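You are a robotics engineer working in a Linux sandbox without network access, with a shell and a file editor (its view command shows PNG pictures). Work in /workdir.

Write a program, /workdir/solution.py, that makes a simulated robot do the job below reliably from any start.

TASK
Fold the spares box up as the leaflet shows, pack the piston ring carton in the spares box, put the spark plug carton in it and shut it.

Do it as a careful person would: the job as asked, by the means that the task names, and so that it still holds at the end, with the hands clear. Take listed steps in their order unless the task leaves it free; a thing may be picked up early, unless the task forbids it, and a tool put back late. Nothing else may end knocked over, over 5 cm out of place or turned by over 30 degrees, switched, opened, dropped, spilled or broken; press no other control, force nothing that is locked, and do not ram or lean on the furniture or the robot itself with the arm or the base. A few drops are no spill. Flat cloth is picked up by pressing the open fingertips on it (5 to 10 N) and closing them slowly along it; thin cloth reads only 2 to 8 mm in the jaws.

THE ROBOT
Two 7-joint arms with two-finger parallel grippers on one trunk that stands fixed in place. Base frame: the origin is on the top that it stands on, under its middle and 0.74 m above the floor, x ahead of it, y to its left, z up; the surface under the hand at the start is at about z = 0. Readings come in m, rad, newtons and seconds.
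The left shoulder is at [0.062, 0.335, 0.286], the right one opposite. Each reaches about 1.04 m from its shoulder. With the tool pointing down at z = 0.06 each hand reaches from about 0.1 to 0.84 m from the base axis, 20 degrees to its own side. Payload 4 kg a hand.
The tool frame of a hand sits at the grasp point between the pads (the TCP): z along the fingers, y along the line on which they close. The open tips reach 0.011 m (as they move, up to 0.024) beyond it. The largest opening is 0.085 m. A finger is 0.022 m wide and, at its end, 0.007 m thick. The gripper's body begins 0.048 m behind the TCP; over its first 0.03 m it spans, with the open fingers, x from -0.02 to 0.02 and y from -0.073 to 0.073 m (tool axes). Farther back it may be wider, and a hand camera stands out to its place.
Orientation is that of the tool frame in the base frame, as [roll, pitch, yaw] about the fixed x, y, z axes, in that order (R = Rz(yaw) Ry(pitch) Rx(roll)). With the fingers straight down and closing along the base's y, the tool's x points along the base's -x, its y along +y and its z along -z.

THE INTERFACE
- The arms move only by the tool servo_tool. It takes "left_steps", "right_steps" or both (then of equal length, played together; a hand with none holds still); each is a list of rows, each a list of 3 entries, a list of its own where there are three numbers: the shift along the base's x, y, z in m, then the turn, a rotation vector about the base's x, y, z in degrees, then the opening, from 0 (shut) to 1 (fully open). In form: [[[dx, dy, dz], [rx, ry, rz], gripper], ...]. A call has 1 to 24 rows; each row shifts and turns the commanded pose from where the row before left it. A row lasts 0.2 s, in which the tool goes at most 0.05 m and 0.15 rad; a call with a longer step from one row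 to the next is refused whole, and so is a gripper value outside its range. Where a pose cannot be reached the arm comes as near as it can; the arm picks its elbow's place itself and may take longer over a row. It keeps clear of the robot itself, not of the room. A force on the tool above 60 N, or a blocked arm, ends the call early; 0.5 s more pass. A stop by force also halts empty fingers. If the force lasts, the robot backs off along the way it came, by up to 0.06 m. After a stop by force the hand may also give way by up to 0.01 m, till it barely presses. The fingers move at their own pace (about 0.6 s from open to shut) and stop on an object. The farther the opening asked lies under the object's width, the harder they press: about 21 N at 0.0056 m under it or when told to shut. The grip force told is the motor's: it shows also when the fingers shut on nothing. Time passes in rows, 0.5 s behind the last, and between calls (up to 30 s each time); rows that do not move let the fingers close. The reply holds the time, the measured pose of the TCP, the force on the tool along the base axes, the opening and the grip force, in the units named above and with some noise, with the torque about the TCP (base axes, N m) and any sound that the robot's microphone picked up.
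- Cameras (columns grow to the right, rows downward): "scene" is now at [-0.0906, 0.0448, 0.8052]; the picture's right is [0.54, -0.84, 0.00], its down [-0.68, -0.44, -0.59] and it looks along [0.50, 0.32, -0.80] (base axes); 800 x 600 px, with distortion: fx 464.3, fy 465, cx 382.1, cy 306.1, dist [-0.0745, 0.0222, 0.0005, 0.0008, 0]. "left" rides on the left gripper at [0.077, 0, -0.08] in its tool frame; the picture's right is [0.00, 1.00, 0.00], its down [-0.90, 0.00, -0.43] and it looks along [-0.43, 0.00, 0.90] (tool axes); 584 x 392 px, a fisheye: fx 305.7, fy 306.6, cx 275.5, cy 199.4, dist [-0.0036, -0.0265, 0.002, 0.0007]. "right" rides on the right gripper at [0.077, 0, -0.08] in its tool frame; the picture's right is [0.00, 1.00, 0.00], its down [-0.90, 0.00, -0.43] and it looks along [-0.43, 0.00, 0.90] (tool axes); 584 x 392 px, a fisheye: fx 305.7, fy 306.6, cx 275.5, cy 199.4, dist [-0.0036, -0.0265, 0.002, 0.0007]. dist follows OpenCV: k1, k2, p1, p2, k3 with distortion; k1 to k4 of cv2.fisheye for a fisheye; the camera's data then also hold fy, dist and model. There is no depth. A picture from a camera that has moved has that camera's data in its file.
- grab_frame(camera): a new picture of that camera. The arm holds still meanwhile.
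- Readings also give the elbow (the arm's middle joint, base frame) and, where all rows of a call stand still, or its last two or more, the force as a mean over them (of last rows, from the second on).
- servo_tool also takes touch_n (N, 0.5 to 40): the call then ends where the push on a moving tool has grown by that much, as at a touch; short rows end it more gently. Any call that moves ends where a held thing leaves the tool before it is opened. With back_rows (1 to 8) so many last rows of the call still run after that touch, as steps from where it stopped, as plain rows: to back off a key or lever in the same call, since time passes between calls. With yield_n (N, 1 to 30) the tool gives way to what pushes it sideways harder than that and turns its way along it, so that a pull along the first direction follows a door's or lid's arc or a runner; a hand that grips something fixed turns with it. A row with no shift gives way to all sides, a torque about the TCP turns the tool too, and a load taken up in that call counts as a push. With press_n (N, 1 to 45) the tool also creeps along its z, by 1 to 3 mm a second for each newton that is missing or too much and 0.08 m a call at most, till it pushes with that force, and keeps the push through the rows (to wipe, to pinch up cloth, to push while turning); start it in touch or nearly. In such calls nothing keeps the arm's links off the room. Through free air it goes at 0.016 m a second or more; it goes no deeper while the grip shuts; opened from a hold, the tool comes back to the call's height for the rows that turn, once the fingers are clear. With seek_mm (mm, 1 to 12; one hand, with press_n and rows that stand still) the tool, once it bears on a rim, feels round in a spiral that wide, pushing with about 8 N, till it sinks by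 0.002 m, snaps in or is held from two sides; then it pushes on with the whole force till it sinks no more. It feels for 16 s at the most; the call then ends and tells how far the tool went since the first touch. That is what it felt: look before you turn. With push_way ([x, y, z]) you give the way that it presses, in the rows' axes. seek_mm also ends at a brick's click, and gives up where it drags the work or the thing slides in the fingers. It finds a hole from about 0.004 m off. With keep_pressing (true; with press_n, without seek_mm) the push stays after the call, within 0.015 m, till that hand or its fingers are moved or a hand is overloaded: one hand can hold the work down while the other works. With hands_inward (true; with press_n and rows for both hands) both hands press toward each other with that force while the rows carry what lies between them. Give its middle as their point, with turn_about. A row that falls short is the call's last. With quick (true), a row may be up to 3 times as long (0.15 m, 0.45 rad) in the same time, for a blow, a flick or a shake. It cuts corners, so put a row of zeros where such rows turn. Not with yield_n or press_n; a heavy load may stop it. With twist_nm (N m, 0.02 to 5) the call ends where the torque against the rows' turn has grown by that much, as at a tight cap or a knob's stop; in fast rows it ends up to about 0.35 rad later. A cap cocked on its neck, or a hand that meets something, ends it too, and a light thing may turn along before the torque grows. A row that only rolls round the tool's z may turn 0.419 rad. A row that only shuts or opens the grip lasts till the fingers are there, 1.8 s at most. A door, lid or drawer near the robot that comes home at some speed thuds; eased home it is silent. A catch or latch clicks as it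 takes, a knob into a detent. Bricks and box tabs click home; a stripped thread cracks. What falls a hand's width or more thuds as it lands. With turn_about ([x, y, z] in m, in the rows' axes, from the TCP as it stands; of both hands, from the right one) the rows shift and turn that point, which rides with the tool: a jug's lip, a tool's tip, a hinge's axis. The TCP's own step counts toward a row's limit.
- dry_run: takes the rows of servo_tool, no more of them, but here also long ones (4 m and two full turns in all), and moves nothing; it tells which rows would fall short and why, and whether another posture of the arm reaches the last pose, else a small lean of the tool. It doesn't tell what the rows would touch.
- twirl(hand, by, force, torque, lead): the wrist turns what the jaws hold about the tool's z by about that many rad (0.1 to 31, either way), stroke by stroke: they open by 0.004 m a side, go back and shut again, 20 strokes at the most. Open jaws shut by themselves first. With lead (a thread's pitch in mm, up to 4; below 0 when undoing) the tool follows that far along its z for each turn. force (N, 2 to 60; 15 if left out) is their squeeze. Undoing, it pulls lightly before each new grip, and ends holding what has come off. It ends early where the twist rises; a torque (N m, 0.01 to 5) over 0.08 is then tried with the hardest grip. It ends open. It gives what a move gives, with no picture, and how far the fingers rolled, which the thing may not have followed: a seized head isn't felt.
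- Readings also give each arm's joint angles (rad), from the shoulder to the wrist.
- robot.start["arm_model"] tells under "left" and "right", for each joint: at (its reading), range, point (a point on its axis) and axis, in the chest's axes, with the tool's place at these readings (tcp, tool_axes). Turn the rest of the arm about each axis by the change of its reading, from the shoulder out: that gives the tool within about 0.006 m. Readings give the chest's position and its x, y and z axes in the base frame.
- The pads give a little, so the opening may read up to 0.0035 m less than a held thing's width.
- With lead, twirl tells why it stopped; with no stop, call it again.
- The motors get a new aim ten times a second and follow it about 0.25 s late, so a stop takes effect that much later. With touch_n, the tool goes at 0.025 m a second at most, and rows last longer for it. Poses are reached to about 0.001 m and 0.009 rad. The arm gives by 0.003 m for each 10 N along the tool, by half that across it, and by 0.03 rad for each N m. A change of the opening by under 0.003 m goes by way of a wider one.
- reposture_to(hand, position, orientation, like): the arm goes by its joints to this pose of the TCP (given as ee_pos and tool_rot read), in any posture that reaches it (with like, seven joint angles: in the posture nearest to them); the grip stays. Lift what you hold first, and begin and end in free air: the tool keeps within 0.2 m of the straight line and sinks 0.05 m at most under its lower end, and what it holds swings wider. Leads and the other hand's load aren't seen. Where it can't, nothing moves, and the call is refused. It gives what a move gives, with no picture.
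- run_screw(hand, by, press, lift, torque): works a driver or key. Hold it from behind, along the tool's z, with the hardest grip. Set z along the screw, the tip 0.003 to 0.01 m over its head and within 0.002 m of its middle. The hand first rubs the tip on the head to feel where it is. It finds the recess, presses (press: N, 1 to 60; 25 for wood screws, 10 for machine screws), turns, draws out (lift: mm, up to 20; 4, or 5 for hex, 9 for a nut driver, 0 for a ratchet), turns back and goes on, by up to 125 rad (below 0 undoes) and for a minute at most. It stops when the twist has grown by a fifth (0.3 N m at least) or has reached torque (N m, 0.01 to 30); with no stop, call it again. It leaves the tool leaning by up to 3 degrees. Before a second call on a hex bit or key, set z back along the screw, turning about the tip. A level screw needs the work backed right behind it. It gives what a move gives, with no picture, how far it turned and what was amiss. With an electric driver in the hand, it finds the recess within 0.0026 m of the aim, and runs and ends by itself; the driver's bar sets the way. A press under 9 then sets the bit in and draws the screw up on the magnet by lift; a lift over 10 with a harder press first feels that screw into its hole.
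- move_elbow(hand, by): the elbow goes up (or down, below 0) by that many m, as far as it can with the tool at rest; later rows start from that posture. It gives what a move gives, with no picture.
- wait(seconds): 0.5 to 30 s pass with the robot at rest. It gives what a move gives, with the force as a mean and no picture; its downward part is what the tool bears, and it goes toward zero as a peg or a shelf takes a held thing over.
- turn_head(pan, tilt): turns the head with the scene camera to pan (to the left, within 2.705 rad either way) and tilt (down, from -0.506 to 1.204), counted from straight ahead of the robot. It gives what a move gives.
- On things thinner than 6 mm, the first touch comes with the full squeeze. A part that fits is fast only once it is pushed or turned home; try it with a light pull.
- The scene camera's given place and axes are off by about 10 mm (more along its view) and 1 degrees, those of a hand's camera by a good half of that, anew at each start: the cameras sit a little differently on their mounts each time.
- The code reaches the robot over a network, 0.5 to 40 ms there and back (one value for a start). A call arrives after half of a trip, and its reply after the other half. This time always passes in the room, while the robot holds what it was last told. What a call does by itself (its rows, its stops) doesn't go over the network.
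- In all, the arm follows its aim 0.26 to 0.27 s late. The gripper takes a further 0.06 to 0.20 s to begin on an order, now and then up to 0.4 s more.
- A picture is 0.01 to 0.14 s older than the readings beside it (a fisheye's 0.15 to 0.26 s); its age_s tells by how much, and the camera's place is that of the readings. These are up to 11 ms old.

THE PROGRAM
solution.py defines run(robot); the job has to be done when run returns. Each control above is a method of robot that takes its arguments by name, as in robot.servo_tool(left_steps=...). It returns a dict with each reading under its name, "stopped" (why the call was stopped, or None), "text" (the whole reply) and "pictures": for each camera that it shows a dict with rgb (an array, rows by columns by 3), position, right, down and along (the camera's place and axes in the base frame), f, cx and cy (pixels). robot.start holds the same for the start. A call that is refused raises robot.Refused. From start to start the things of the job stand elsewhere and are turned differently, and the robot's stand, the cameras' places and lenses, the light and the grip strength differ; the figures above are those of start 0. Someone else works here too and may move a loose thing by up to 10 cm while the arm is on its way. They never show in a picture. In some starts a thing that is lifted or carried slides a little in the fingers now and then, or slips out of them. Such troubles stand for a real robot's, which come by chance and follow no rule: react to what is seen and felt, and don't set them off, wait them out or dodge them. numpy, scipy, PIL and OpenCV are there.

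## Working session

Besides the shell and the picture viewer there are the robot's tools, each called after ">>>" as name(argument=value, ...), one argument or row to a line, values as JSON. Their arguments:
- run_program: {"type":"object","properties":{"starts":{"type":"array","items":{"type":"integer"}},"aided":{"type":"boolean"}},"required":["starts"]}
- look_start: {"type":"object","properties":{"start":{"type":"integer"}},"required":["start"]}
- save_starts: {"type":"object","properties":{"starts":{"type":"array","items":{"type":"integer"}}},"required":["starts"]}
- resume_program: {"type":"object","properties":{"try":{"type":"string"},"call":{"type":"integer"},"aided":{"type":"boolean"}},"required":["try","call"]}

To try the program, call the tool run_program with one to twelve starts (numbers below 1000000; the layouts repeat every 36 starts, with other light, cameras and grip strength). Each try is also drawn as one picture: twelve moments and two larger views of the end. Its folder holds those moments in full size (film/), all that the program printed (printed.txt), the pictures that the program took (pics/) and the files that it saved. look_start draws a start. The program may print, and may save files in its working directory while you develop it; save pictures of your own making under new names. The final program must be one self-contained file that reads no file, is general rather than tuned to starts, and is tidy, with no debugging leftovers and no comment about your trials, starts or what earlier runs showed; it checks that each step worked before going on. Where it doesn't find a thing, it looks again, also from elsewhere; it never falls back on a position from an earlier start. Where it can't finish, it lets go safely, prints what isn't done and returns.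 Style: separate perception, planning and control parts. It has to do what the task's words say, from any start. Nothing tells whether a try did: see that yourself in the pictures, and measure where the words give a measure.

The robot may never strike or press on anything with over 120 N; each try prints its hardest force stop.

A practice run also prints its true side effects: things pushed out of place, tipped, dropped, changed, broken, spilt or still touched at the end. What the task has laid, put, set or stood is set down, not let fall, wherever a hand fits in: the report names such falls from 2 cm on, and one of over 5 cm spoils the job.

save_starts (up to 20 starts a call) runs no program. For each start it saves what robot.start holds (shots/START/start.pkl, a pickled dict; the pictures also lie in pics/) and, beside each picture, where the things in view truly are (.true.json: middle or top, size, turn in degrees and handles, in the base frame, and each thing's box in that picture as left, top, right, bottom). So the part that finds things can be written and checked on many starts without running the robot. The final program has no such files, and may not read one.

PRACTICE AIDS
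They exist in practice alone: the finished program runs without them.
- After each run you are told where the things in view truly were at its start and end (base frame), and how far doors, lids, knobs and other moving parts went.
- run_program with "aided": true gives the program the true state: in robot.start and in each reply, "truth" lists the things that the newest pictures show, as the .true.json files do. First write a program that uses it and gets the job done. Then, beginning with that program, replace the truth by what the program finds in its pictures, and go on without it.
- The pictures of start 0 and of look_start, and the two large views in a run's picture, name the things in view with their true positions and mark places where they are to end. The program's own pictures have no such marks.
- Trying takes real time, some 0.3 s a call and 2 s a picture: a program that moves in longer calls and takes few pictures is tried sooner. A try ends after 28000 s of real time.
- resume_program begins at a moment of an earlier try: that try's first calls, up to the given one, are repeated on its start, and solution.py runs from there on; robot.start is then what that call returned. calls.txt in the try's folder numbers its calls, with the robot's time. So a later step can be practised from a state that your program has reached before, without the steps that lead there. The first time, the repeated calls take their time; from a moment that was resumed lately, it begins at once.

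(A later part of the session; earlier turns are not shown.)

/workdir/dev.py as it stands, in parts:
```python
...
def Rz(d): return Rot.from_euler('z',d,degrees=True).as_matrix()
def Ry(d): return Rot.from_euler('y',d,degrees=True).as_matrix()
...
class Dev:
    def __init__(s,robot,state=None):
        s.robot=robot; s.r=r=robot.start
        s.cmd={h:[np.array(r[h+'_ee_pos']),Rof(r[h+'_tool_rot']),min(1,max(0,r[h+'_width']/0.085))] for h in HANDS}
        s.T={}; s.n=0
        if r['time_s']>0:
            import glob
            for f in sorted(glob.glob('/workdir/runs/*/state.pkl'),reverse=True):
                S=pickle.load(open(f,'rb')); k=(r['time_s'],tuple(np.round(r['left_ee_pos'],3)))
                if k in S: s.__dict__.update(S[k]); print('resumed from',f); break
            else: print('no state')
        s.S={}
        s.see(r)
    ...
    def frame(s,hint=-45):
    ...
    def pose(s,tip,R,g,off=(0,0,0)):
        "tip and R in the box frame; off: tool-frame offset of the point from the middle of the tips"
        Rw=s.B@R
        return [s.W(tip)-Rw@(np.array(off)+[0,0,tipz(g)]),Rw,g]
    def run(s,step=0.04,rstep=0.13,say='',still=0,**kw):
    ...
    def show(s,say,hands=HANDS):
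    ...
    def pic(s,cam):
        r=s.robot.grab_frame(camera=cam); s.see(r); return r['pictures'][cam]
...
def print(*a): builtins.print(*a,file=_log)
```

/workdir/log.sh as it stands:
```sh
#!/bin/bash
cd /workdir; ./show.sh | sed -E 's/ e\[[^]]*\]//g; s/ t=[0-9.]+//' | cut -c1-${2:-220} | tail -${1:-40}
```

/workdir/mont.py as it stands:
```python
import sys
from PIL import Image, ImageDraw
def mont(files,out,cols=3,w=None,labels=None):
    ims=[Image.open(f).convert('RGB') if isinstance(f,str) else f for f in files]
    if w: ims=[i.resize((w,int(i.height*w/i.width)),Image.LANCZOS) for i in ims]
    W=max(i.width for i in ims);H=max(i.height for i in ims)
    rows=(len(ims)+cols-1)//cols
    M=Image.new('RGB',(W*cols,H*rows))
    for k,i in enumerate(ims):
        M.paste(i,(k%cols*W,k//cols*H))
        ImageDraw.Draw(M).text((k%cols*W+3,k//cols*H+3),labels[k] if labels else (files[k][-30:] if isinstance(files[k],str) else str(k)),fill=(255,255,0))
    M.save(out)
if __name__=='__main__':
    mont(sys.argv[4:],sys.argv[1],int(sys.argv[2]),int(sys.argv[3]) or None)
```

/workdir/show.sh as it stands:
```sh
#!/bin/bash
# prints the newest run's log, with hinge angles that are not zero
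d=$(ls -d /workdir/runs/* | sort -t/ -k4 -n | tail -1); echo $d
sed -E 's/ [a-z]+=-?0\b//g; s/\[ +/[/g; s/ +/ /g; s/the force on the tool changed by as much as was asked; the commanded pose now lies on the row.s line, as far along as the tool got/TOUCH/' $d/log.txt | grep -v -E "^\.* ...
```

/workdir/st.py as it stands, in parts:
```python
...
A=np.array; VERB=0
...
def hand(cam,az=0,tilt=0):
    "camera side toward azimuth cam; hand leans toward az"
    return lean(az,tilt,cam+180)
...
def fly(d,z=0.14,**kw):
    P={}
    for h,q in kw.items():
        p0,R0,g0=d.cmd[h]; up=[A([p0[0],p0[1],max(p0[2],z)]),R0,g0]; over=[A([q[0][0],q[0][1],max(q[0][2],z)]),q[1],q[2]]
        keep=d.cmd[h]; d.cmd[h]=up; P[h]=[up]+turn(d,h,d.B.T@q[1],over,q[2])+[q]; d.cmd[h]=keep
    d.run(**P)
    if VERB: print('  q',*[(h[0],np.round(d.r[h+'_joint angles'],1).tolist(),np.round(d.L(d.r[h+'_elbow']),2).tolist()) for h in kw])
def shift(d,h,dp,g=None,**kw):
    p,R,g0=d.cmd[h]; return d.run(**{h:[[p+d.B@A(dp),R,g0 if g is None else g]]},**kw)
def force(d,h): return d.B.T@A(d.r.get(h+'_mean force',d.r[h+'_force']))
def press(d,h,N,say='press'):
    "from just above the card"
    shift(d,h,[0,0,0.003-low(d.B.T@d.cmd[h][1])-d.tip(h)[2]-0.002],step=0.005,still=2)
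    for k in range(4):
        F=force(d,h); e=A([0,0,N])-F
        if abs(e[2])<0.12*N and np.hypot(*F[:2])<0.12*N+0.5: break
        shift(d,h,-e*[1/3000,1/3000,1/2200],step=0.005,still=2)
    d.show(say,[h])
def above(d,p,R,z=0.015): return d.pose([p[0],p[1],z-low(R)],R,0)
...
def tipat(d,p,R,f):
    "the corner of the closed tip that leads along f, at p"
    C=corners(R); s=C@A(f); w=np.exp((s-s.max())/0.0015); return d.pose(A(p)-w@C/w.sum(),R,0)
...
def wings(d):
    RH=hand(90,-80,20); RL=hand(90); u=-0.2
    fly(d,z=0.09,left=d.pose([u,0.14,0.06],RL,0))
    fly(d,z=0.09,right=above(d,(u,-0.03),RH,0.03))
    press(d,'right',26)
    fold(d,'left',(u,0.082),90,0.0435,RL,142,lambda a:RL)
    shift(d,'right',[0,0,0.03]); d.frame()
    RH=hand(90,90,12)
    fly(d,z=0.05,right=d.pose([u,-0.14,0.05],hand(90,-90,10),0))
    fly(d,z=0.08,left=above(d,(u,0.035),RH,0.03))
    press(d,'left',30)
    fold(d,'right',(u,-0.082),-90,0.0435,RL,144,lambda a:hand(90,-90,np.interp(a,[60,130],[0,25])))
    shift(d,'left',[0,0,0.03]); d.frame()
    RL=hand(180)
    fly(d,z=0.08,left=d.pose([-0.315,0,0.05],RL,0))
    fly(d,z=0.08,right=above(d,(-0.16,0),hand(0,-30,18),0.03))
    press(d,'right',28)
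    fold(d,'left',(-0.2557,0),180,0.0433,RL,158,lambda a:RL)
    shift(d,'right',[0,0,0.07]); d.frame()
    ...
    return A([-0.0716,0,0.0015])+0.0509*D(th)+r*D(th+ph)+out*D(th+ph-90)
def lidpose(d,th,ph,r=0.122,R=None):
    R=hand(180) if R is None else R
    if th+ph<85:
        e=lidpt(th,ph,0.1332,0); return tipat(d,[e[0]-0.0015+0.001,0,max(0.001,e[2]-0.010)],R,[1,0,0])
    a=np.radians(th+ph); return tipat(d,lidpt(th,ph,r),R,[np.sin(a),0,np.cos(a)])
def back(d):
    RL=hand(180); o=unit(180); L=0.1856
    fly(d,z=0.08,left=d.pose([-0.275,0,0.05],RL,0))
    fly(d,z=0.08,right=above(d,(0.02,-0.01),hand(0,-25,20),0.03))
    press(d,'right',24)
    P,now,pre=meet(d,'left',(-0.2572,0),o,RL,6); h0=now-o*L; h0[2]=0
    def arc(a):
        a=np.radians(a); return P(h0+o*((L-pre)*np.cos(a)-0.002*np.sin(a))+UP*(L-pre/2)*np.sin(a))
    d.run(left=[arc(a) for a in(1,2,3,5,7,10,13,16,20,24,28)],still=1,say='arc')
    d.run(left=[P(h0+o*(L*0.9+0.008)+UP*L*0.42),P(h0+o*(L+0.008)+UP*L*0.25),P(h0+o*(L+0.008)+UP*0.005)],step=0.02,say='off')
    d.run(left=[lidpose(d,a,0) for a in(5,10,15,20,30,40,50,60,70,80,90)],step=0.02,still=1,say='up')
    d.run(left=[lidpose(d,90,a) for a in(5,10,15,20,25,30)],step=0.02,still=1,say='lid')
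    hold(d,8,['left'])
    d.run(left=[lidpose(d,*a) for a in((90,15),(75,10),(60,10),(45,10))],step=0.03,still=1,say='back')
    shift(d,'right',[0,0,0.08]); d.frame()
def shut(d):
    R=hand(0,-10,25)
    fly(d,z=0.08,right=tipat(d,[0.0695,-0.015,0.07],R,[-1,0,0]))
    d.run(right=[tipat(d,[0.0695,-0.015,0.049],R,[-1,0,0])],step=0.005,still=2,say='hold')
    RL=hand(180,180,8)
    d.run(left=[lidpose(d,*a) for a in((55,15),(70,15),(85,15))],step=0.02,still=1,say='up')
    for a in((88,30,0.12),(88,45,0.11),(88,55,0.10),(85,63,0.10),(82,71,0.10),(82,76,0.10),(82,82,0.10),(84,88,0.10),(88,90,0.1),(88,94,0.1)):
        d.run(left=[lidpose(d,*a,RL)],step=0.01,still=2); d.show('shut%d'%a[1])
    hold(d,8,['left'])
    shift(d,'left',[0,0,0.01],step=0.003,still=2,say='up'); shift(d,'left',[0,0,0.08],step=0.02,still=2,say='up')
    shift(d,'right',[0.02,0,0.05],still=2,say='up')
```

```bash
cd /workdir; ./log.sh 62 350 | sed -E 's/ y0 t0//; s/ w0//g; s/ (lbe|rbe|lfe|rfe|ls|rs|fw|wt|iw)=(8|9)[0-9]//g' | grep -v -E "^(left|right|chest|head)"
```

```text
/workdir/runs/034_start14
resumed from /workdir/runs/033_start14/state.pkl
press r:tip[20.4 -9.6 5.9] F[0.4 -1.6 22. ] box[-0. 0. 2.] | lf=94 rlw=82 
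met l:tip[-268. 0.8 0.2] F[-12.2 -1.5 9.2] box[-0. 0. 2.] | llw=83 lf=95 rlw=82 
arc l:tip[-241.9 2. 85.9] F[-5.5 -0.7 1. ] box[0. 1. 1.] | llw=83 ll=24 lf=96 rlw=82 
off l:tip[-275.2 1.5 4.1] F[0.4 0.9 0.7] box[0. 1. 2.] | llw=83 ll=4 lf=94 rlw=82 
up l:tip[-82.9 0.7 173.2] F[0. 0. -0.1] box[0. 1. 2.] | bw=2 llw=83 ll=10 rlw=82 
lid l:tip[-22.3 0.7 157.4] F[-0.1 -0.1 -1.1] box[0. 1. 2.] | bw=2 llw=83 ll=10 rlw=82 
held l:tip[-22.4 0.7 157.6] F[-0. -0. -0.] box[0. 1. 2.] | bw=2 llw=83 ll=10 rlw=82 
back l:tip[-194.6 1.1 136.1] F[0.9 -0.2 0. ] box[0. 1. 2.] | bw=2 llw=83 ll=10 lf=93 
hold r:tip[80. -13.9 49.7] F[0.5 -1.6 5.9] box[0. 0. 2.] | llw=83 ll=10 lf=93 rlw=82 
up l:tip[-66.1 0.7 171.5] F[-0.6 -0.5 0.4] box[0. 0. 2.] | bw=2 llw=83 ll=10 rlw=82 
shut30 l:tip[-29.3 1.3 156.7] F[0.2 0.1 -0.1] r:tip[80. -13.8 49.7] F[0.9 -1.6 5.9] box[0. 0. 2.] | bw=2 ll=10 rlw=82 
shut45 l:tip[-9.1 1.4 130.7] F[0.5 0.3 -0.3] r:tip[80. -13.8 49.7] F[0.9 -1.4 6.2] box[0. 0. 2.] | bw=2 ll=10 rlw=82 
shut55 l:tip[-4.6 0.4 110.8] F[0.1 0.1 0.2] r:tip[80. -13.8 49.7] F[0.6 -0.9 5.5] box[0. 0. 2.] | bw=2 ll=10 rlw=82 
shut63 l:tip[-2.1 1.1 104. ] F[0.3 -0.3 -0.4] r:tip[80. -13.8 49.7] F[0.9 -1.3 5.9] box[0. 0. 2.] | bw=2 ll=10 rlw=82 
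shut71 l:tip[-0.2 1. 96. ] F[0.1 -0.2 0. ] r:tip[80. -13.8 49.7] F[0.7 -1.1 6. ] box[0. 0. 2.] | bw=2 llw=83 ll=10 rlw=82 
shut76 l:tip[3.8 0.5 87.7] F[0.2 -0.2 -0.1] r:tip[80. -13.8 49.7] F[0.8 -1.5 5.6] box[0. 0. 2.] | bw=2 ll=10 rlw=82 
shut82 l:tip[9. 0.7 78.4] F[0.2 0.2 -0.1] r:tip[80. -13.8 49.7] F[0.7 -0.9 5.6] box[0. 0. 2.] | bw=2 ll=10 rlw=82 
shut88 l:tip[23.2 0.8 66.5] F[0.4 -0. 0. ] r:tip[80. -13.8 49.7] F[0.7 -1.4 5.8] box[0. 0. 2.] | bw=2 ll=10 
shut90 l:tip[34. 1.1 56.8] F[-0.4 0.3 0.2] r:tip[80. -13.8 49.7] F[0.9 -1.1 5.9] box[0. 0. 2.] | bw=2 ll=10 
shut94 l:tip[36.3 0.6 50.4] F[0.1 -0. 0.1] r:tip[80. -13.8 49.7] F[1.2 -1.2 5.9] box[0. 0. 2.] | bw=2 ll=10 
held l:tip[36.3 0.6 50.5] F[-0. -0. -0.] box[0. 0. 2.] | bw=2 ll=10 
up l:tip[36.6 0.9 61.2] F[-0.1 -0.1 0.3] box[0. 0. 2.] | bw=2 ll=10 
up l:tip[36.2 0.9 140.3] F[-0.1 0.1 0.6] box[0. 0. 2.] | bw=2 ll=10 
up r:tip[100.1 -13.6 94.8] F[-0. -0.6 0.6] box[0. 0. 2.] | bw=2 ll=10 
```

```bash
cd /workdir
python3 - <<'E'
s=open('st.py').read()
i=s.index("def back(d):"); j=s.index("    d.run(left=[lidpose(d,90,a) for a in(5,10")
s=s[:i]+'''def back(d):
    H=A([-0.0716,0,0.0015]); R0=Ry(-20)@hand(180)
    def G(th,g,up=0,pull=0): return d.pose(H+Ry(th)@(A([-0.195-pull,0.082,0.017])-H+R0@[0,0,-up]),Ry(th)@R0,g)
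    fly(d,z=0.09,left=G(0,0.4,0.05))
    fly(d,z=0.08,right=above(d,(0.03,-0.015),hand(0,-25,20),0.03))
    press(d,'right',20)
    d.run(left=[G(0,0.4)],step=0.02); d.run(left=[G(0,0)],still=2,say='grip')
    for a in(5,15,30,45,55): d.run(left=[G(t,0,0,0.001) for t in np.linspace(a-10 if a>5 else 0,a,3)[1:]],still=1,say='swing')
    d.run(left=[G(t,0,0,0.001) for t in(48,41,34)])
    d.run(left=[G(34,0.3)],still=3,say='open'); d.run(left=[G(34,0.3,0.05)],say='out')
    fly(d,z=0.16,left=d.pose([-0.275,0,0.14],hand(180),0))
    d.run(left=[d.pose([-0.275,0,0.06],hand(180),0)])
    d.run(left=[lidpose(d,a,0) for a in(25,30,40,50,60,70,80,90)],step=0.02,still=1,say='up')
'''+s[j:]
s=s.replace("max(0.001,e[2]-0.010)","max(0.001,e[2]-0.015)").replace("def lidpose(d,th,ph,r=0.122,R=None)","def lidpose(d,th,ph,r=0.118,R=None)")
s=s.replace("d.run(right=[tipat(d,[0.0695,-0.015,0.049],R,[-1,0,0])],step=0.005,still=2,say='hold')","d.run(right=[tipat(d,[0.0695,-0.015,0.046],R,[-1,0,0])],step=0.005,still=2,say='hold')")
open('st.py','w').write(s)
E
```

```text
(no output)
```

>>> resume_program(
  try="033_start14",
  call=187,
  aided=true,
)

```text
start 14: the program ran to its end; ended at 460 s after 43 calls; force stops 0; side effects: none; picture: runs/035_start14/film.png
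truly, at the start (base frame, m): spares box middle [0.421, 0.282, 0.002], turned 48.0 degrees; piston ring carton middle [0.58, 0.014, 0.009], turned 60.0 degrees; spares box inside top [0.42, 0.283, 0.003], turned 48.0 degrees; spark plug carton middle [0.673, 0.068, 0.011], turned 50.0 degrees; spares box right back ear middle [0.424, 0.43, 0.002], turned to 0.0 degrees (shut 90.0, open 0.0); spares box right side middle [0.496, 0.365, 0.002], turned to -0.0 degrees (shut 90.0, open 0.0); spares box back wall middle [0.349, 0.347, 0.002], turned to -0.0 degrees (shut 90.0, open 0.0); spares box right lid wing middle [0.346, 0.486, 0.002], turned to 0.0 degrees (shut 90.0, open 0.0); spares box right front ear middle [0.569, 0.3, 0.002], turned to -0.0 degrees (shut 90.0, open 0.0); bottle cap middle [0.587, -0.615, 0.194], turned 135.0 degrees; spares box lid middle [0.28, 0.408, 0.002], turned to 0.0 degrees (shut 90.0, open 0.0); spares box front wall middle [0.494, 0.217, 0.002], turned to -0.0 degrees (shut 90.0, open 0.0); spares box wall top middle [0.515, 0.197, 0.002], turned to -0.0 degrees (shut 90.0, open 0.0); spares box left back ear middle [0.274, 0.263, 0.002], turned to 0.0 degrees (shut 90.0, open 0.0); spares box left side middle [0.346, 0.198, 0.002], turned to -0.0 degrees (shut 90.0, open 0.0); spares box inner wall middle [0.536, 0.178, 0.002], turned to -0.0 degrees (shut 90.0, open 0.0)
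truly, at the end (base frame, m): spares box middle [0.522, 0.219, 0.002], turned 45.0 degrees; piston ring carton middle [0.58, 0.014, 0.009], turned 60.0 degrees; spares box inside top [0.521, 0.22, 0.003], turned 45.0 degrees; spark plug carton middle [0.673, 0.068, 0.011], turned 50.0 degrees; spares box wall top middle [0.57, 0.17, 0.053], turned to 80.9 degrees (shut 90.0, open 0.0); spares box front wall middle [0.572, 0.168, 0.027], turned to 89.5 degrees (shut 90.0, open 0.0); spares box inner wall middle [0.567, 0.173, 0.028], turned to 98.2 degrees (shut 90.0, open 0.0); spares box left side middle [0.46, 0.158, 0.027], turned to 89.3 degrees (shut 90.0, open 0.0); spares box right side middle [0.583, 0.28, 0.027], turned to 89.6 degrees (shut 90.0, open 0.0); spares box right back ear middle [0.514, 0.309, 0.027], turned to 87.6 degrees (shut 90.0, open 0.0); spares box left back ear middle [0.431, 0.227, 0.027], turned to 86.9 degrees (shut 90.0, open 0.0); spares box back wall middle [0.454, 0.287, 0.01], turned to 18.3 degrees (shut 90.0, open 0.0); pebble middle [0.52, -0.042, 0.002], turned -175.0 degrees; fallen leaf middle [0.768, 0.073, 0.002], turned 100.0 degrees; sweet wrapper middle [0.514, -0.065, 0.0], its own corners [[0.527, -0.048, 0.0], [0.492, -0.067, 0.0], [0.5, -0.082, 0.0], [0.535, -0.064, 0.0]], 100% lying open; spares box lid middle [0.393, 0.349, 0.038], turned to -0.5 degrees (shut 90.0, open 0.0)
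truly, parts that move: spares box right back ear turns from 90 (shut) to 0 (open) degrees: 0 at the start, 0 to 87.7 on the way, 87.6 at the end; spares box right side turns from 90 (shut) to 0 (open) degrees: -0 at the start, -0 to 89.7 on the way, 89.6 at the end; spares box back wall turns from 90 (shut) to 0 (open) degrees: -0 at the start, -0 to 55.5 on the way, 18.3 at the end; spares box right lid wing turns from 90 (shut) to 0 (open) degrees: 0 at the start, 0 to 90.1 on the way, 82.5 at the end; spares box right front ear turns from 90 (shut) to 0 (open) degrees: -0 at the start, -0 to -0 on the way, -0 at the end; spares box lid turns from 90 (shut) to 0 (open) degrees: 0 at the start, -0.7 to 2.5 on the way, -0.5 at the end; spares box front wall turns from 90 (shut) to 0 (open) degrees: -0 at the start, -0 to 89.5 on the way, 89.5 at the end; spares box wall top turns from 90 (shut) to 0 (open) degrees: -0 at the start, -0 to 80.9 on the way, 80.9 at the end
```

```bash
cd /workdir; ./log.sh 62 350 | sed -E 's/ y0 t0//; s/ w0//g; s/ (lbe|rbe|lfe|rfe|ls|rs|fw|wt|iw)=(8|9)[0-9]//g' | grep -v -E "^(left|right|chest|head)"
```

```text
/workdir/runs/035_start14
resumed from /workdir/runs/033_start14/state.pkl
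press r:tip[30.1 -15.2 5.9] F[-0.2 -1.3 18.4] box[-0. 0. 2.] | llw=83 lf=94 rlw=82 
grip l:tip[-193.6 83.3 16.7] F[0.5 -0.3 0.5] w3 box[-0. 0. 2.] | llw=83 lf=94 rlw=90 
swing l:tip[-192.4 82.5 26.7] F[1.3 -1.3 -2.5] w3 box[-0. 0. 2.] | bw=4 llw=83 ll=1 lf=94 rlw=90 
swing l:tip[-186.6 82.6 47.4] F[2.4 -2.1 -3.4] w3 box[-0. 0. 2.] | bw=13 llw=83 ll=2 lf=94 rlw=90 
swing l:tip[-170.8 83.2 76. ] F[-2.5 1.3 -3.5] w3 box[-1. 1. 2.] y0 t1 | bw=27 llw=83 ll=2 lf=94 rlw=90 
swing l:tip[-147.6 82.6 99.5] F[-2.3 1.6 -4. ] w3 box[-0. 0. 2.] | bw=45 llw=83 lf=94 rlw=90 
swing l:tip[-129. 82.2 111.1] F[-2.1 0.9 -2.3] w3 box[-0. 0. 2.] | bw=56 llw=83 lf=94 rlw=90 
open l:tip[-164.3 83.2 83.1] F[0.1 -0.1 -0.1] w26 box[0. 1. 2.] | bw=16 llw=83 ll=-1 lf=94 rlw=83 
out l:tip[-151.3 83.5 131.9] F[-0.8 0.2 -0.3] w26 box[0. 1. 2.] | bw=16 llw=83 ll=-1 lf=94 rlw=83 
up l:tip[-81.9 1.1 169.8] F[1.1 0.3 -0.2] box[0. 1. 2.] | bw=19 llw=83 lf=94 rlw=83 
lid l:tip[-23.2 2. 154.8] F[0.4 -0.4 -0.6] box[0. 1. 2.] | bw=19 llw=83 lf=94 rlw=83 
held l:tip[-23.3 1.9 154.9] F[-0. 0. 0.1] box[0. 1. 2.] | bw=19 llw=83 lf=94 rlw=83 
back l:tip[-193.7 1. 132.3] F[-0.3 -0.7 0.2] box[0. 1. 2.] | bw=19 llw=83 lf=94 rlw=83 
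hold r:tip[79.6 -13.9 49.6] F[0.9 -2.2 8.9] box[0. 0. 2.] | bw=18 llw=83 lf=94 rlw=83 
up l:tip[-66.8 1.5 167.2] F[0.3 -0.4 -0.6] box[0. 0. 2.] | bw=18 llw=83 lf=94 rlw=83 
shut30 l:tip[-27.6 0.6 156.9] F[0. 0. 0.1] r:tip[79.6 -13.7 49.6] F[1. -1.5 8.9] box[0. 0. 2.] | bw=18 llw=83 lf=94 rlw=83 
shut45 l:tip[-8.9 1.6 132. ] F[0.4 -0.1 -0.3] r:tip[79.6 -13.7 49.6] F[0.9 -1.8 9.6] box[-0. 1. 2.] | bw=18 llw=83 lf=94 rlw=83 
shut55 l:tip[-4.6 1.7 111.6] F[0. 0.1 -0.3] r:tip[79.6 -13.7 49.6] F[1. -1.5 9. ] box[-0. 1. 2.] | bw=18 llw=83 lf=94 rlw=82 
shut63 l:tip[-1.8 1.5 104.1] F[0.1 0.2 -0.6] r:tip[79.6 -13.7 49.6] F[1. -1.9 9. ] box[-0. 1. 2.] | bw=18 llw=83 lf=94 rlw=82 
shut71 l:tip[-0.5 1.6 96.6] F[0.5 0.2 -0.2] r:tip[79.7 -13.7 49.6] F[1.1 -1.5 9. ] box[-0. 1. 2.] | bw=18 llw=83 lf=94 rlw=82 
shut76 l:tip[3.9 1.8 88.5] F[0.1 0.2 -0.1] r:tip[79.6 -13.6 49.6] F[1.2 -1.7 8.8] box[-0. 1. 2.] | bw=18 llw=83 lf=94 rlw=82 
shut82 l:tip[9.9 1.6 79.1] F[0. 0.2 0. ] r:tip[79.6 -13.6 49.6] F[0.6 -1.5 9. ] box[-0. 1. 2.] | bw=18 llw=83 lf=94 rlw=82 
shut88 l:tip[23.2 1.6 67.1] F[0.3 -0.3 -0.3] r:tip[79.6 -13.6 49.6] F[0.5 -1.2 8.9] box[-0. 1. 2.] | bw=18 llw=83 lf=94 rlw=82 
shut90 l:tip[34.6 1.3 57.2] F[0.2 -0.1 -0.1] r:tip[79.6 -13.6 49.6] F[1. -1.3 8.7] box[-0. 1. 2.] | bw=18 llw=83 lf=94 rlw=82 
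shut94 l:tip[37.3 1.7 51.1] F[0.2 -0.2 -0.2] r:tip[79.6 -13.6 49.6] F[0.8 -1.1 9. ] box[-0. 1. 2.] | bw=18 llw=83 lf=94 rlw=82 
held l:tip[37.4 1.6 51.2] F[0. -0. 0.1] box[-0. 1. 2.] | bw=18 llw=83 lf=94 rlw=82 
up l:tip[37.2 1.3 60.7] F[0.3 -0. 0.1] box[-0. 1. 2.] | bw=18 llw=83 lf=94 rlw=82 
up l:tip[37.1 1.5 140.9] F[0.2 -0.4 0.8] box[-0. 1. 2.] | bw=18 llw=83 lf=94 rlw=82 
up r:tip[99.3 -15.1 91.8] F[-0.1 -0.1 0.5] box[-0. 1. 2.] | bw=18 llw=83 lf=94 rlw=82 
```

```bash
cd /workdir; python3 - <<'E'
s=open('st.py').read()
s=s.replace("d.run(left=[d.pose([-0.275,0,0.06],hand(180),0)])","d.run(left=[d.pose([-0.28,0,0.012],hand(180),0)])")
s=s.replace("for a in(25,30,40,50,60,70,80,90)]","for a in(8,14,20,25,30,40,50,60,70,80,90)]")
s=s.replace("[e[0]-0.0015+0.001,0,max(0.001,e[2]-0.015)]","[e[0]+0.0005,0,max(0.003,e[2]-np.interp(th+ph,[30,70],[0.022,0.015]))]")
s=s.replace("    d.run(left=[G(t,0,0,0.001) for t in(48,41,34)])\n    d.run(left=[G(34,0.3)],still=3,say='open'); d.run(left=[G(34,0.3,0.05)],say='out')","    d.run(left=[G(t,0,0,0.001) for t in(48,41,34,27)])\n    d.run(left=[G(27,0.3)],still=3,say='open'); d.run(left=[G(27,0.3,0.05)],say='out')")
s=s.replace("for a in((90,15),(75,10),(60,10),(45,10))]","for a in((90,15),(75,10),(60,10),(45,10),(35,10))]").replace("for a in((55,15),(70,15),(85,15))]","for a in((45,10),(55,15),(70,15),(85,15))]")
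open('st.py','w').write(s)
E
```

```text
(no output)
```

>>> resume_program(
  try="033_start14",
  call=187,
  aided=true,
)

```text
start 14: the program crashed; ended at 439 s after 31 calls; force stops 1, the hardest at 66 N; side effects: spares box roll is still touched; spares box lid is still touched; picture: runs/036_start14/film.png
truly, at the start (base frame, m): spares box middle [0.421, 0.282, 0.002], turned 48.0 degrees; piston ring carton middle [0.58, 0.014, 0.009], turned 60.0 degrees; spares box inside top [0.42, 0.283, 0.003], turned 48.0 degrees; spark plug carton middle [0.673, 0.068, 0.011], turned 50.0 degrees; spares box right back ear middle [0.424, 0.43, 0.002], turned to 0.0 degrees (shut 90.0, open 0.0); spares box right side middle [0.496, 0.365, 0.002], turned to -0.0 degrees (shut 90.0, open 0.0); spares box back wall middle [0.349, 0.347, 0.002], turned to -0.0 degrees (shut 90.0, open 0.0); spares box right lid wing middle [0.346, 0.486, 0.002], turned to 0.0 degrees (shut 90.0, open 0.0); spares box right front ear middle [0.569, 0.3, 0.002], turned to -0.0 degrees (shut 90.0, open 0.0); bottle cap middle [0.587, -0.615, 0.194], turned 135.0 degrees; spares box lid middle [0.28, 0.408, 0.002], turned to 0.0 degrees (shut 90.0, open 0.0); spares box front wall middle [0.494, 0.217, 0.002], turned to -0.0 degrees (shut 90.0, open 0.0); spares box wall top middle [0.515, 0.197, 0.002], turned to -0.0 degrees (shut 90.0, open 0.0); spares box left back ear middle [0.274, 0.263, 0.002], turned to 0.0 degrees (shut 90.0, open 0.0); spares box left side middle [0.346, 0.198, 0.002], turned to -0.0 degrees (shut 90.0, open 0.0); spares box inner wall middle [0.536, 0.178, 0.002], turned to -0.0 degrees (shut 90.0, open 0.0)
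truly, at the end (base frame, m): spares box middle [0.523, 0.218, 0.002], turned 44.0 degrees; piston ring carton middle [0.58, 0.014, 0.009], turned 60.0 degrees; spark plug carton middle [0.673, 0.068, 0.011], turned 50.0 degrees; spares box wall top middle [0.571, 0.169, 0.053], turned to 80.0 degrees (shut 90.0, open 0.0); spares box front wall middle [0.573, 0.167, 0.027], turned to 89.5 degrees (shut 90.0, open 0.0); spares box lid flap middle [0.546, 0.194, 0.138], turned to 91.0 degrees (shut 90.0, open 0.0); spares box inner wall middle [0.568, 0.172, 0.029], turned to 99.1 degrees (shut 90.0, open 0.0); spares box lid middle [0.505, 0.237, 0.103], turned to 40.5 degrees (shut 90.0, open 0.0); spares box left lid wing middle [0.456, 0.166, 0.093], turned to 83.6 degrees (shut 90.0, open 0.0); spares box right lid wing middle [0.577, 0.286, 0.093], turned to 77.5 degrees (shut 90.0, open 0.0); spares box left side middle [0.461, 0.157, 0.028], turned to 89.2 degrees (shut 90.0, open 0.0); spares box back wall middle [0.473, 0.269, 0.028], turned to 91.0 degrees (shut 90.0, open 0.0); spares box right side middle [0.585, 0.279, 0.028], turned to 88.5 degrees (shut 90.0, open 0.0); spares box right back ear middle [0.522, 0.304, 0.029], turned to 103.9 degrees (shut 90.0, open 0.0); spares box left back ear middle [0.438, 0.221, 0.028], turned to 104.1 degrees (shut 90.0, open 0.0); sweet wrapper middle [0.514, -0.065, 0.0], its own corners [[0.527, -0.048, 0.0], [0.492, -0.067, 0.0], [0.5, -0.082, 0.0], [0.535, -0.064, 0.0]], 100% lying open
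truly, parts that move: spares box right back ear turns from 90 (shut) to 0 (open) degrees: 0 at the start, 0 to 103.9 on the way, 103.9 at the end; spares box right side turns from 90 (shut) to 0 (open) degrees: -0 at the start, -0 to 89.7 on the way, 88.5 at the end; spares box back wall turns from 90 (shut) to 0 (open) degrees: -0 at the start, -0 to 91 on the way, 91 at the end; spares box right lid wing turns from 90 (shut) to 0 (open) degrees: 0 at the start, 0 to 90.2 on the way, 77.5 at the end; spares box right front ear turns from 90 (shut) to 0 (open) degrees: -0 at the start, -0 to -0 on the way, -0 at the end; spares box lid turns from 90 (shut) to 0 (open) degrees: 0 at the start, -1.5 to 41.3 on the way, 40.5 at the end; spares box front wall turns from 90 (shut) to 0 (open) degrees: -0 at the start, -0 to 89.5 on the way, 89.5 at the end; spares box wall top turns from 90 (shut) to 0 (open) degrees: -0 at the start, -0 to 80 on the way, 80 at the end
Traceback (most recent call last):
  File "solution.py", line 5, in run
    back(d); shut(d); d.pic('left'); d.pic('right')
             ~~~~^^^
  File "/workdir/st.py", line 204, in shut
    d.run(left=[lidpose(d,*a,RL)],step=0.01,still=2); d.show('shut%d'%a[1])
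    ~~~~~^^^^^^^^^^^^^^^^^^^^^^^^^^^^^^^^^^^^^^^^^^^
  File "/workdir/dev.py", line 80, in run
    s.show('STOPPED '+say,paths); s.save(); raise Stop()
                                            ^^^^^^^^^^^^
dev.Stop
```

```bash
cd /workdir; ./log.sh 24 350 | sed -E 's/ y0 t0//; s/ w0//g; s/ (lbe|rbe|lfe|rfe|ls|rs|fw|wt|iw)=(8|9)[0-9]//g' | grep -v -E "^(left|right|chest|head)"
```

```text
/workdir/runs/036_start14
resumed from /workdir/runs/033_start14/state.pkl
press r:tip[30.1 -15.2 5.9] F[-0.2 -1.3 18.4] box[-0. 0. 2.] | llw=83 lf=94 rlw=82 
grip l:tip[-193.5 83.6 16.6] F[0.8 -0.4 0.2] w3 box[-0. 0. 2.] | llw=83 lf=94 rlw=90 
swing l:tip[-192.4 82.6 26.6] F[1.9 -0.4 -2.3] w3 box[-0. 0. 2.] | bw=4 llw=83 ll=1 lf=94 rlw=90 
swing l:tip[-186.5 82.5 46.7] F[1.5 -2.6 -3. ] w3 box[-0. 0. 2.] | bw=13 llw=83 ll=2 lf=94 rlw=90 
swing l:tip[-171.1 83.5 76. ] F[-1.2 0.9 -3.2] w3 box[0. 1. 3.] y0 t1 | bw=26 llw=83 ll=4 lf=94 rlw=90 
swing l:tip[-148.1 82.8 99.1] F[-1.3 0.7 -2.1] w3 box[-0. 0. 2.] | bw=44 llw=83 ll=2 lf=94 rlw=90 
swing l:tip[-129.4 82.8 110.5] F[-1.8 1.4 -2.5] w3 box[-0. 0. 2.] | bw=55 llw=83 ll=1 lf=94 rlw=90 
open l:tip[-173.3 82.6 70.7] F[-0. -0.1 0. ] w26 box[-0. 0. 2.] | bw=17 llw=83 ll=-1 lf=94 rlw=83 
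out l:tip[-166.8 83.7 120.7] F[0.2 -0.4 0.6] w26 box[-0. 0. 2.] | bw=17 llw=83 ll=-1 lf=94 rlw=83 
up l:tip[-82.9 0.4 170.1] F[-0.9 0.9 -0.7] box[-0. 0. 2.] | bw=84 llw=83 ll=10 lf=94 rlw=83 
lid l:tip[-27.9 1.2 157.2] F[-11.5 -3. 8.1] box[0. 1. 2.] | bw=90 llw=83 ll=28 lf=86 rlw=83 
held l:tip[-27.2 1.6 157.2] F[-10.9 -2. 7.5] box[0. 1. 1.] | bw=90 llw=83 ll=27 lf=86 rlw=83 
back l:tip[-217.2 0.7 105.2] F[-0.7 -0. 1.2] box[0. 1. 2.] | bw=46 llw=83 ll=12 lf=91 rlw=83 
hold r:tip[79.6 -14.2 49.3] F[0.9 -2.8 9.4] box[-0. -0. 2.] | bw=45 llw=83 ll=12 lf=91 rlw=82 
up l:tip[-67.1 1.4 167.8] F[-0.8 -0.5 -0.6] box[-0. -0. 2.] | bw=83 llw=83 ll=18 lf=91 rlw=82 
shut30 l:tip[-28. 0.7 156.7] F[-0.3 -0.2 -0. ] r:tip[80.6 -13.8 49.3] F[1.8 -1.5 9. ] box[-0. -0. 2.] y0 t1 | bw=90 llw=83 ll=27 lf=91 rlw=82 
shut45 l:tip[-10.1 1.3 134.9] F[-3.9 -1.4 7. ] r:tip[80. -13.7 49.3] F[1.3 -1.8 9. ] box[-0. -0. 2.] | bw=90 llw=84 ll=41 lf=91 rlw=81 
shut55 l:tip[-7.9 1.4 132.7] F[-20.8 -10.3 46.9] r:tip[80.2 -13.6 49.3] F[1. -0.8 8.2] box[-0. -0. 2.] y-1 t0 | bw=91 lbe=101 llw=84 ll=41 lf=91 rbe=101 rlw=78 
STOPPED l:tip[-8. 1.5 134.5] F[-4.3 -1.8 8.6] box[1. 1. 2.] y-1 t0 | bw=91 lbe=104 llw=84 ll=40 lf=91 rbe=104 rlw=78 stops so far: 1, the hardest at 66 N stopped in row 2 (left hand): the force on the tool passed its limit at 66 N (the readings are from after the stop); the commanded pose is now the measured one
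```

```bash
cd /workdir; tail -6 runs/036_start14/calls.txt; cat > solution.py <<'E'
import sys; sys.path.insert(0,'/workdir')
from st import *
def run(robot):
    d=Dev(robot)
    shift(d,'right',[0.03,0,0.06])
    fly(d,z=0.12,right=d.pose([0.10,-0.04,0.08],Ry(35)@hand(0),0)); d.pic('right')
    d.run(right=[d.pose([0.07,-0.10,0.04],Rz(-35)@Ry(40)@hand(0),0)]); d.pic('right'); d.pic('left'); d.pic('scene')
    for t in d.r['truth']:
        if 'wing' in t['name'] or 'flap' in t['name'] or 'back ear' in t['name']: print(t)
E
```

```text
213 430.2 s servo_tool
214 433.2 s servo_tool
215 434.9 s servo_tool
216 436.7 s servo_tool
217 438.3 s servo_tool
218 439.2 s servo_tool
```

>>> resume_program(
  try="036_start14",
  call=216,
  aided=true,
)

```text
start 14: the program crashed; ended at 437 s after 0 calls; force stops 0; side effects: spares box front is still touched; spares box roll is still touched; spares box lid is still touched; picture: runs/037_start14/film.png
truly, at the start (base frame, m): spares box middle [0.421, 0.282, 0.002], turned 48.0 degrees; piston ring carton middle [0.58, 0.014, 0.009], turned 60.0 degrees; spares box inside top [0.42, 0.283, 0.003], turned 48.0 degrees; spark plug carton middle [0.673, 0.068, 0.011], turned 50.0 degrees; spares box right back ear middle [0.424, 0.43, 0.002], turned to 0.0 degrees (shut 90.0, open 0.0); spares box right side middle [0.496, 0.365, 0.002], turned to -0.0 degrees (shut 90.0, open 0.0); spares box back wall middle [0.349, 0.347, 0.002], turned to -0.0 degrees (shut 90.0, open 0.0); spares box right lid wing middle [0.346, 0.486, 0.002], turned to 0.0 degrees (shut 90.0, open 0.0); spares box right front ear middle [0.569, 0.3, 0.002], turned to -0.0 degrees (shut 90.0, open 0.0); bottle cap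 middle [0.587, -0.615, 0.194], turned 135.0 degrees; spares box lid middle [0.28, 0.408, 0.002], turned to 0.0 degrees (shut 90.0, open 0.0); spares box front wall middle [0.494, 0.217, 0.002], turned to -0.0 degrees (shut 90.0, open 0.0); spares box wall top middle [0.515, 0.197, 0.002], turned to -0.0 degrees (shut 90.0, open 0.0); spares box left back ear middle [0.274, 0.263, 0.002], turned to 0.0 degrees (shut 90.0, open 0.0); spares box left side middle [0.346, 0.198, 0.002], turned to -0.0 degrees (shut 90.0, open 0.0); spares box inner wall middle [0.536, 0.178, 0.002], turned to -0.0 degrees (shut 90.0, open 0.0)
truly, at the end (base frame, m): spares box middle [0.522, 0.218, 0.002], turned 45.0 degrees; piston ring carton middle [0.58, 0.014, 0.009], turned 60.0 degrees; spark plug carton middle [0.673, 0.068, 0.011], turned 50.0 degrees; spares box wall top middle [0.57, 0.17, 0.053], turned to 80.8 degrees (shut 90.0, open 0.0); spares box lid flap middle [0.545, 0.195, 0.139], turned to 91.0 degrees (shut 90.0, open 0.0); spares box front wall middle [0.573, 0.167, 0.027], turned to 89.5 degrees (shut 90.0, open 0.0); spares box inner wall middle [0.568, 0.172, 0.028], turned to 98.3 degrees (shut 90.0, open 0.0); spares box lid middle [0.503, 0.238, 0.103], turned to 40.6 degrees (shut 90.0, open 0.0); spares box right lid wing middle [0.575, 0.286, 0.093], turned to 81.1 degrees (shut 90.0, open 0.0); spares box left lid wing middle [0.455, 0.167, 0.092], turned to 83.6 degrees (shut 90.0, open 0.0); spares box left side middle [0.46, 0.158, 0.027], turned to 89.4 degrees (shut 90.0, open 0.0); spares box right side middle [0.584, 0.279, 0.027], turned to 89.2 degrees (shut 90.0, open 0.0); spares box back wall middle [0.472, 0.269, 0.027], turned to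 90.5 degrees (shut 90.0, open 0.0); spares box right back ear middle [0.516, 0.308, 0.028], turned to 90.6 degrees (shut 90.0, open 0.0); spares box left back ear middle [0.433, 0.226, 0.027], turned to 90.1 degrees (shut 90.0, open 0.0); sweet wrapper middle [0.514, -0.065, 0.0], its own corners [[0.527, -0.048, 0.0], [0.492, -0.067, 0.0], [0.5, -0.082, 0.0], [0.535, -0.064, 0.0]], 100% lying open
truly, parts that move: spares box right back ear turns from 90 (shut) to 0 (open) degrees: 0 at the start, 0 to 90.6 on the way, 90.6 at the end; spares box right side turns from 90 (shut) to 0 (open) degrees: -0 at the start, -0 to 89.7 on the way, 89.2 at the end; spares box back wall turns from 90 (shut) to 0 (open) degrees: -0 at the start, -0 to 90.5 on the way, 90.5 at the end; spares box right lid wing turns from 90 (shut) to 0 (open) degrees: 0 at the start, 0 to 90.2 on the way, 81.1 at the end; spares box right front ear turns from 90 (shut) to 0 (open) degrees: -0 at the start, -0 to -0 on the way, -0 at the end; spares box lid turns from 90 (shut) to 0 (open) degrees: 0 at the start, -1.5 to 40.6 on the way, 40.6 at the end; spares box front wall turns from 90 (shut) to 0 (open) degrees: -0 at the start, -0 to 89.5 on the way, 89.5 at the end; spares box wall top turns from 90 (shut) to 0 (open) degrees: -0 at the start, -0 to 80.8 on the way, 80.8 at the end
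Traceback (most recent call last):
  File "solution.py", line 5, in run
    shift(d,'right',[0.03,0,0.06])
    ~~~~~^^^^^^^^^^^^^^^^^^^^^^^^^
  File "/workdir/st.py", line 28, in shift
    p,R,g0=d.cmd[h]; return d.run(**{h:[[p+d.B@A(dp),R,g0 if g is None else g]]},**kw)
                                           ^^^
AttributeError: 'Dev' object has no attribute 'B'
```

```bash
cd /workdir; ./log.sh 24 500; python3 mont.py v/a.png 2 876 $(ls runs/037_start14/pics/*.png)
```

```text
/workdir/runs/037_start14
no statels: cannot access 'runs/037_start14/pics/*.png': No such file or directory
Traceback (most recent call last):
  File "/workdir/mont.py", line 14, in <module>
    mont(sys.argv[4:],sys.argv[1],int(sys.argv[2]),int(sys.argv[3]) or None)
    ~~~~^^^^^^^^^^^^^^^^^^^^^^^^^^^^^^^^^^^^^^^^^^^^^^^^^^^^^^^^^^^^^^^^^^^^
  File "/workdir/mont.py", line 6, in mont
    W=max(i.width for i in ims);H=max(i.height for i in ims)
ValueError: max() iterable argument is empty
```

View /workdir/v/a.png

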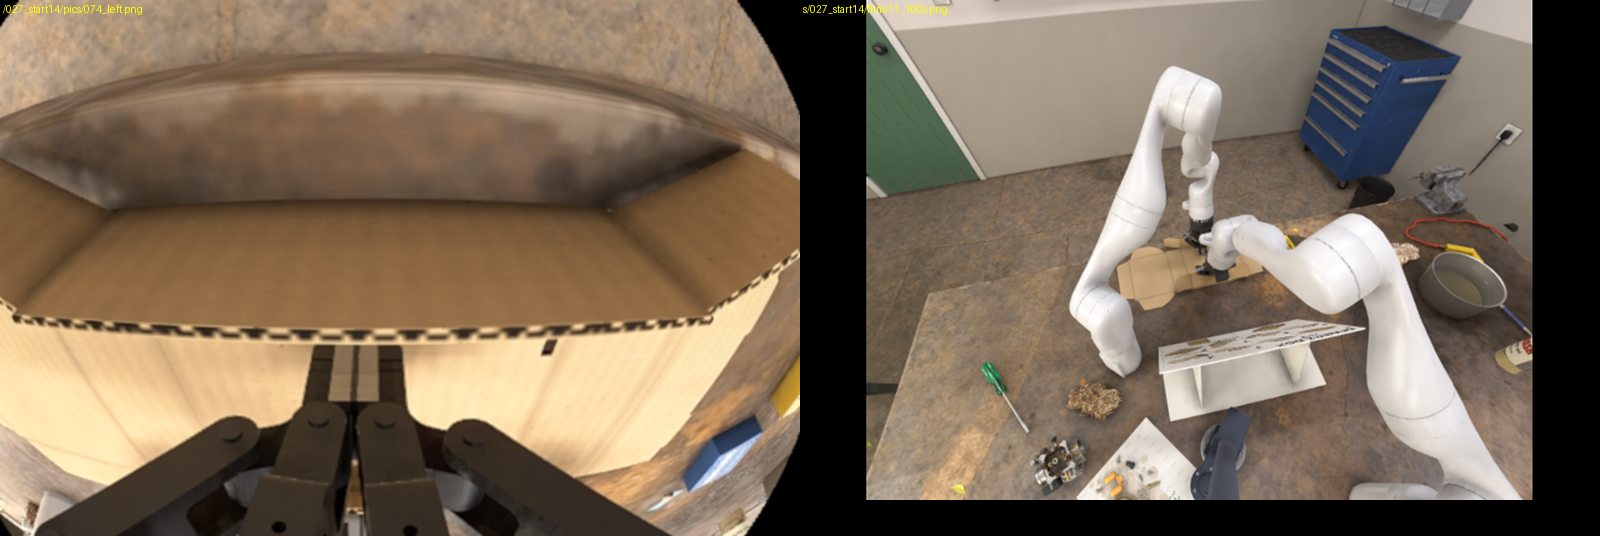

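```bash
cd /workdir
python3 - <<'E'
s=open('dev.py').read()
s=s.replace("""                if k in S: s.__dict__""","""                k=next((q for q in S if abs(q[0]-k[0])<0.25 and np.linalg.norm(np.subtract(q[1],k[1]))<0.003),None)
                if k in S: s.__dict__""")
open('dev.py','w').write(s)
s=open('st.py').read()
s=s.replace("RL,142,lambda","RL,155,lambda").replace("RL,144,lambda","RL,157,lambda").replace("RL,158,lambda","RL,162,lambda")
s=s.replace("for a in(5,10,15,20,25,30)],step=0.02,still=1,say='lid')","for a in(5,10,15,20,24)],step=0.02,still=1,say='lid')")
s=s.replace("above(d,(0.03,-0.015),hand(0,-25,20),0.03)","above(d,(0.03,-0.015),hand(0,-10,25),0.03)")
s=s.replace("d.show('shut%d'%a[1])","d.show('shut%d'%a[1])\n        if np.linalg.norm(force(d,'left'))>20: break")
open('st.py','w').write(s)
E
cat > solution.py <<'E'
import sys; sys.path.insert(0,'/workdir')
from st import *
def run(robot):
    d=Dev(robot); d.frame()
    shift(d,'right',[0,0,0.01])
    wings(d); back(d); shut(d); d.pic('left'); d.pic('right')
E
```

```text
(no output)
```

>>> resume_program(
  try="032_start14",
  call=130,
  aided=true,
)

```text
start 14: the program ran to its end; ended at 449 s after 92 calls; force stops 0; side effects: none; picture: runs/038_start14/film.png
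truly, at the start (base frame, m): spares box middle [0.421, 0.282, 0.002], turned 48.0 degrees; piston ring carton middle [0.58, 0.014, 0.009], turned 60.0 degrees; spares box inside top [0.42, 0.283, 0.003], turned 48.0 degrees; spark plug carton middle [0.673, 0.068, 0.011], turned 50.0 degrees; spares box right back ear middle [0.424, 0.43, 0.002], turned to 0.0 degrees (shut 90.0, open 0.0); spares box right side middle [0.496, 0.365, 0.002], turned to -0.0 degrees (shut 90.0, open 0.0); spares box back wall middle [0.349, 0.347, 0.002], turned to -0.0 degrees (shut 90.0, open 0.0); spares box right lid wing middle [0.346, 0.486, 0.002], turned to 0.0 degrees (shut 90.0, open 0.0); spares box right front ear middle [0.569, 0.3, 0.002], turned to -0.0 degrees (shut 90.0, open 0.0); bottle cap middle [0.587, -0.615, 0.194], turned 135.0 degrees; spares box lid middle [0.28, 0.408, 0.002], turned to 0.0 degrees (shut 90.0, open 0.0); spares box front wall middle [0.494, 0.217, 0.002], turned to -0.0 degrees (shut 90.0, open 0.0); spares box wall top middle [0.515, 0.197, 0.002], turned to -0.0 degrees (shut 90.0, open 0.0); spares box left back ear middle [0.274, 0.263, 0.002], turned to 0.0 degrees (shut 90.0, open 0.0); spares box left side middle [0.346, 0.198, 0.002], turned to -0.0 degrees (shut 90.0, open 0.0); spares box inner wall middle [0.536, 0.178, 0.002], turned to -0.0 degrees (shut 90.0, open 0.0)
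truly, at the end (base frame, m): spares box middle [0.526, 0.218, 0.002], turned 43.0 degrees; piston ring carton middle [0.58, 0.014, 0.009], turned 60.0 degrees; spares box inside top [0.524, 0.219, 0.003], turned 43.0 degrees; spark plug carton middle [0.673, 0.068, 0.011], turned 50.0 degrees; spares box wall top middle [0.572, 0.167, 0.052], turned to 93.8 degrees (shut 90.0, open 0.0); spares box front wall middle [0.574, 0.165, 0.027], turned to 89.5 degrees (shut 90.0, open 0.0); spares box inner wall middle [0.569, 0.17, 0.027], turned to 85.4 degrees (shut 90.0, open 0.0); spares box lid flap middle [0.462, 0.287, 0.171], turned to 96.0 degrees (shut 90.0, open 0.0); spares box lid middle [0.451, 0.299, 0.106], turned to 38.4 degrees (shut 90.0, open 0.0); spares box left lid wing middle [0.404, 0.23, 0.11], turned to 91.1 degrees (shut 90.0, open 0.0); spares box right lid wing middle [0.524, 0.341, 0.11], turned to 89.9 degrees (shut 90.0, open 0.0); spares box left side middle [0.462, 0.159, 0.027], turned to 89.8 degrees (shut 90.0, open 0.0); spares box right side middle [0.589, 0.276, 0.027], turned to 89.8 degrees (shut 90.0, open 0.0); spares box left back ear middle [0.436, 0.23, 0.027], turned to 86.9 degrees (shut 90.0, open 0.0); spares box right back ear middle [0.521, 0.308, 0.027], turned to 87.9 degrees (shut 90.0, open 0.0); spares box back wall middle [0.465, 0.283, 0.021], turned to 47.7 degrees (shut 90.0, open 0.0)
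truly, parts that move: spares box right back ear turns from 90 (shut) to 0 (open) degrees: 0 at the start, 0 to 113.5 on the way, 87.9 at the end; spares box right side turns from 90 (shut) to 0 (open) degrees: -0 at the start, -0 to 89.8 on the way, 89.8 at the end; spares box back wall turns from 90 (shut) to 0 (open) degrees: -0 at the start, -0.1 to 91.4 on the way, 47.7 at the end; spares box right lid wing turns from 90 (shut) to 0 (open) degrees: 0 at the start, 0 to 151.7 on the way, 89.9 at the end; spares box right front ear turns from 90 (shut) to 0 (open) degrees: -0 at the start, -0 to 90.1 on the way, 89.6 at the end; spares box lid turns from 90 (shut) to 0 (open) degrees: 0 at the start, -0.8 to 70.2 on the way, 38.4 at the end; spares box front wall turns from 90 (shut) to 0 (open) degrees: -0 at the start, -0 to 90.5 on the way, 89.5 at the end; spares box wall top turns from 90 (shut) to 0 (open) degrees: -0 at the start, -0 to 94.9 on the way, 93.8 at the end
```

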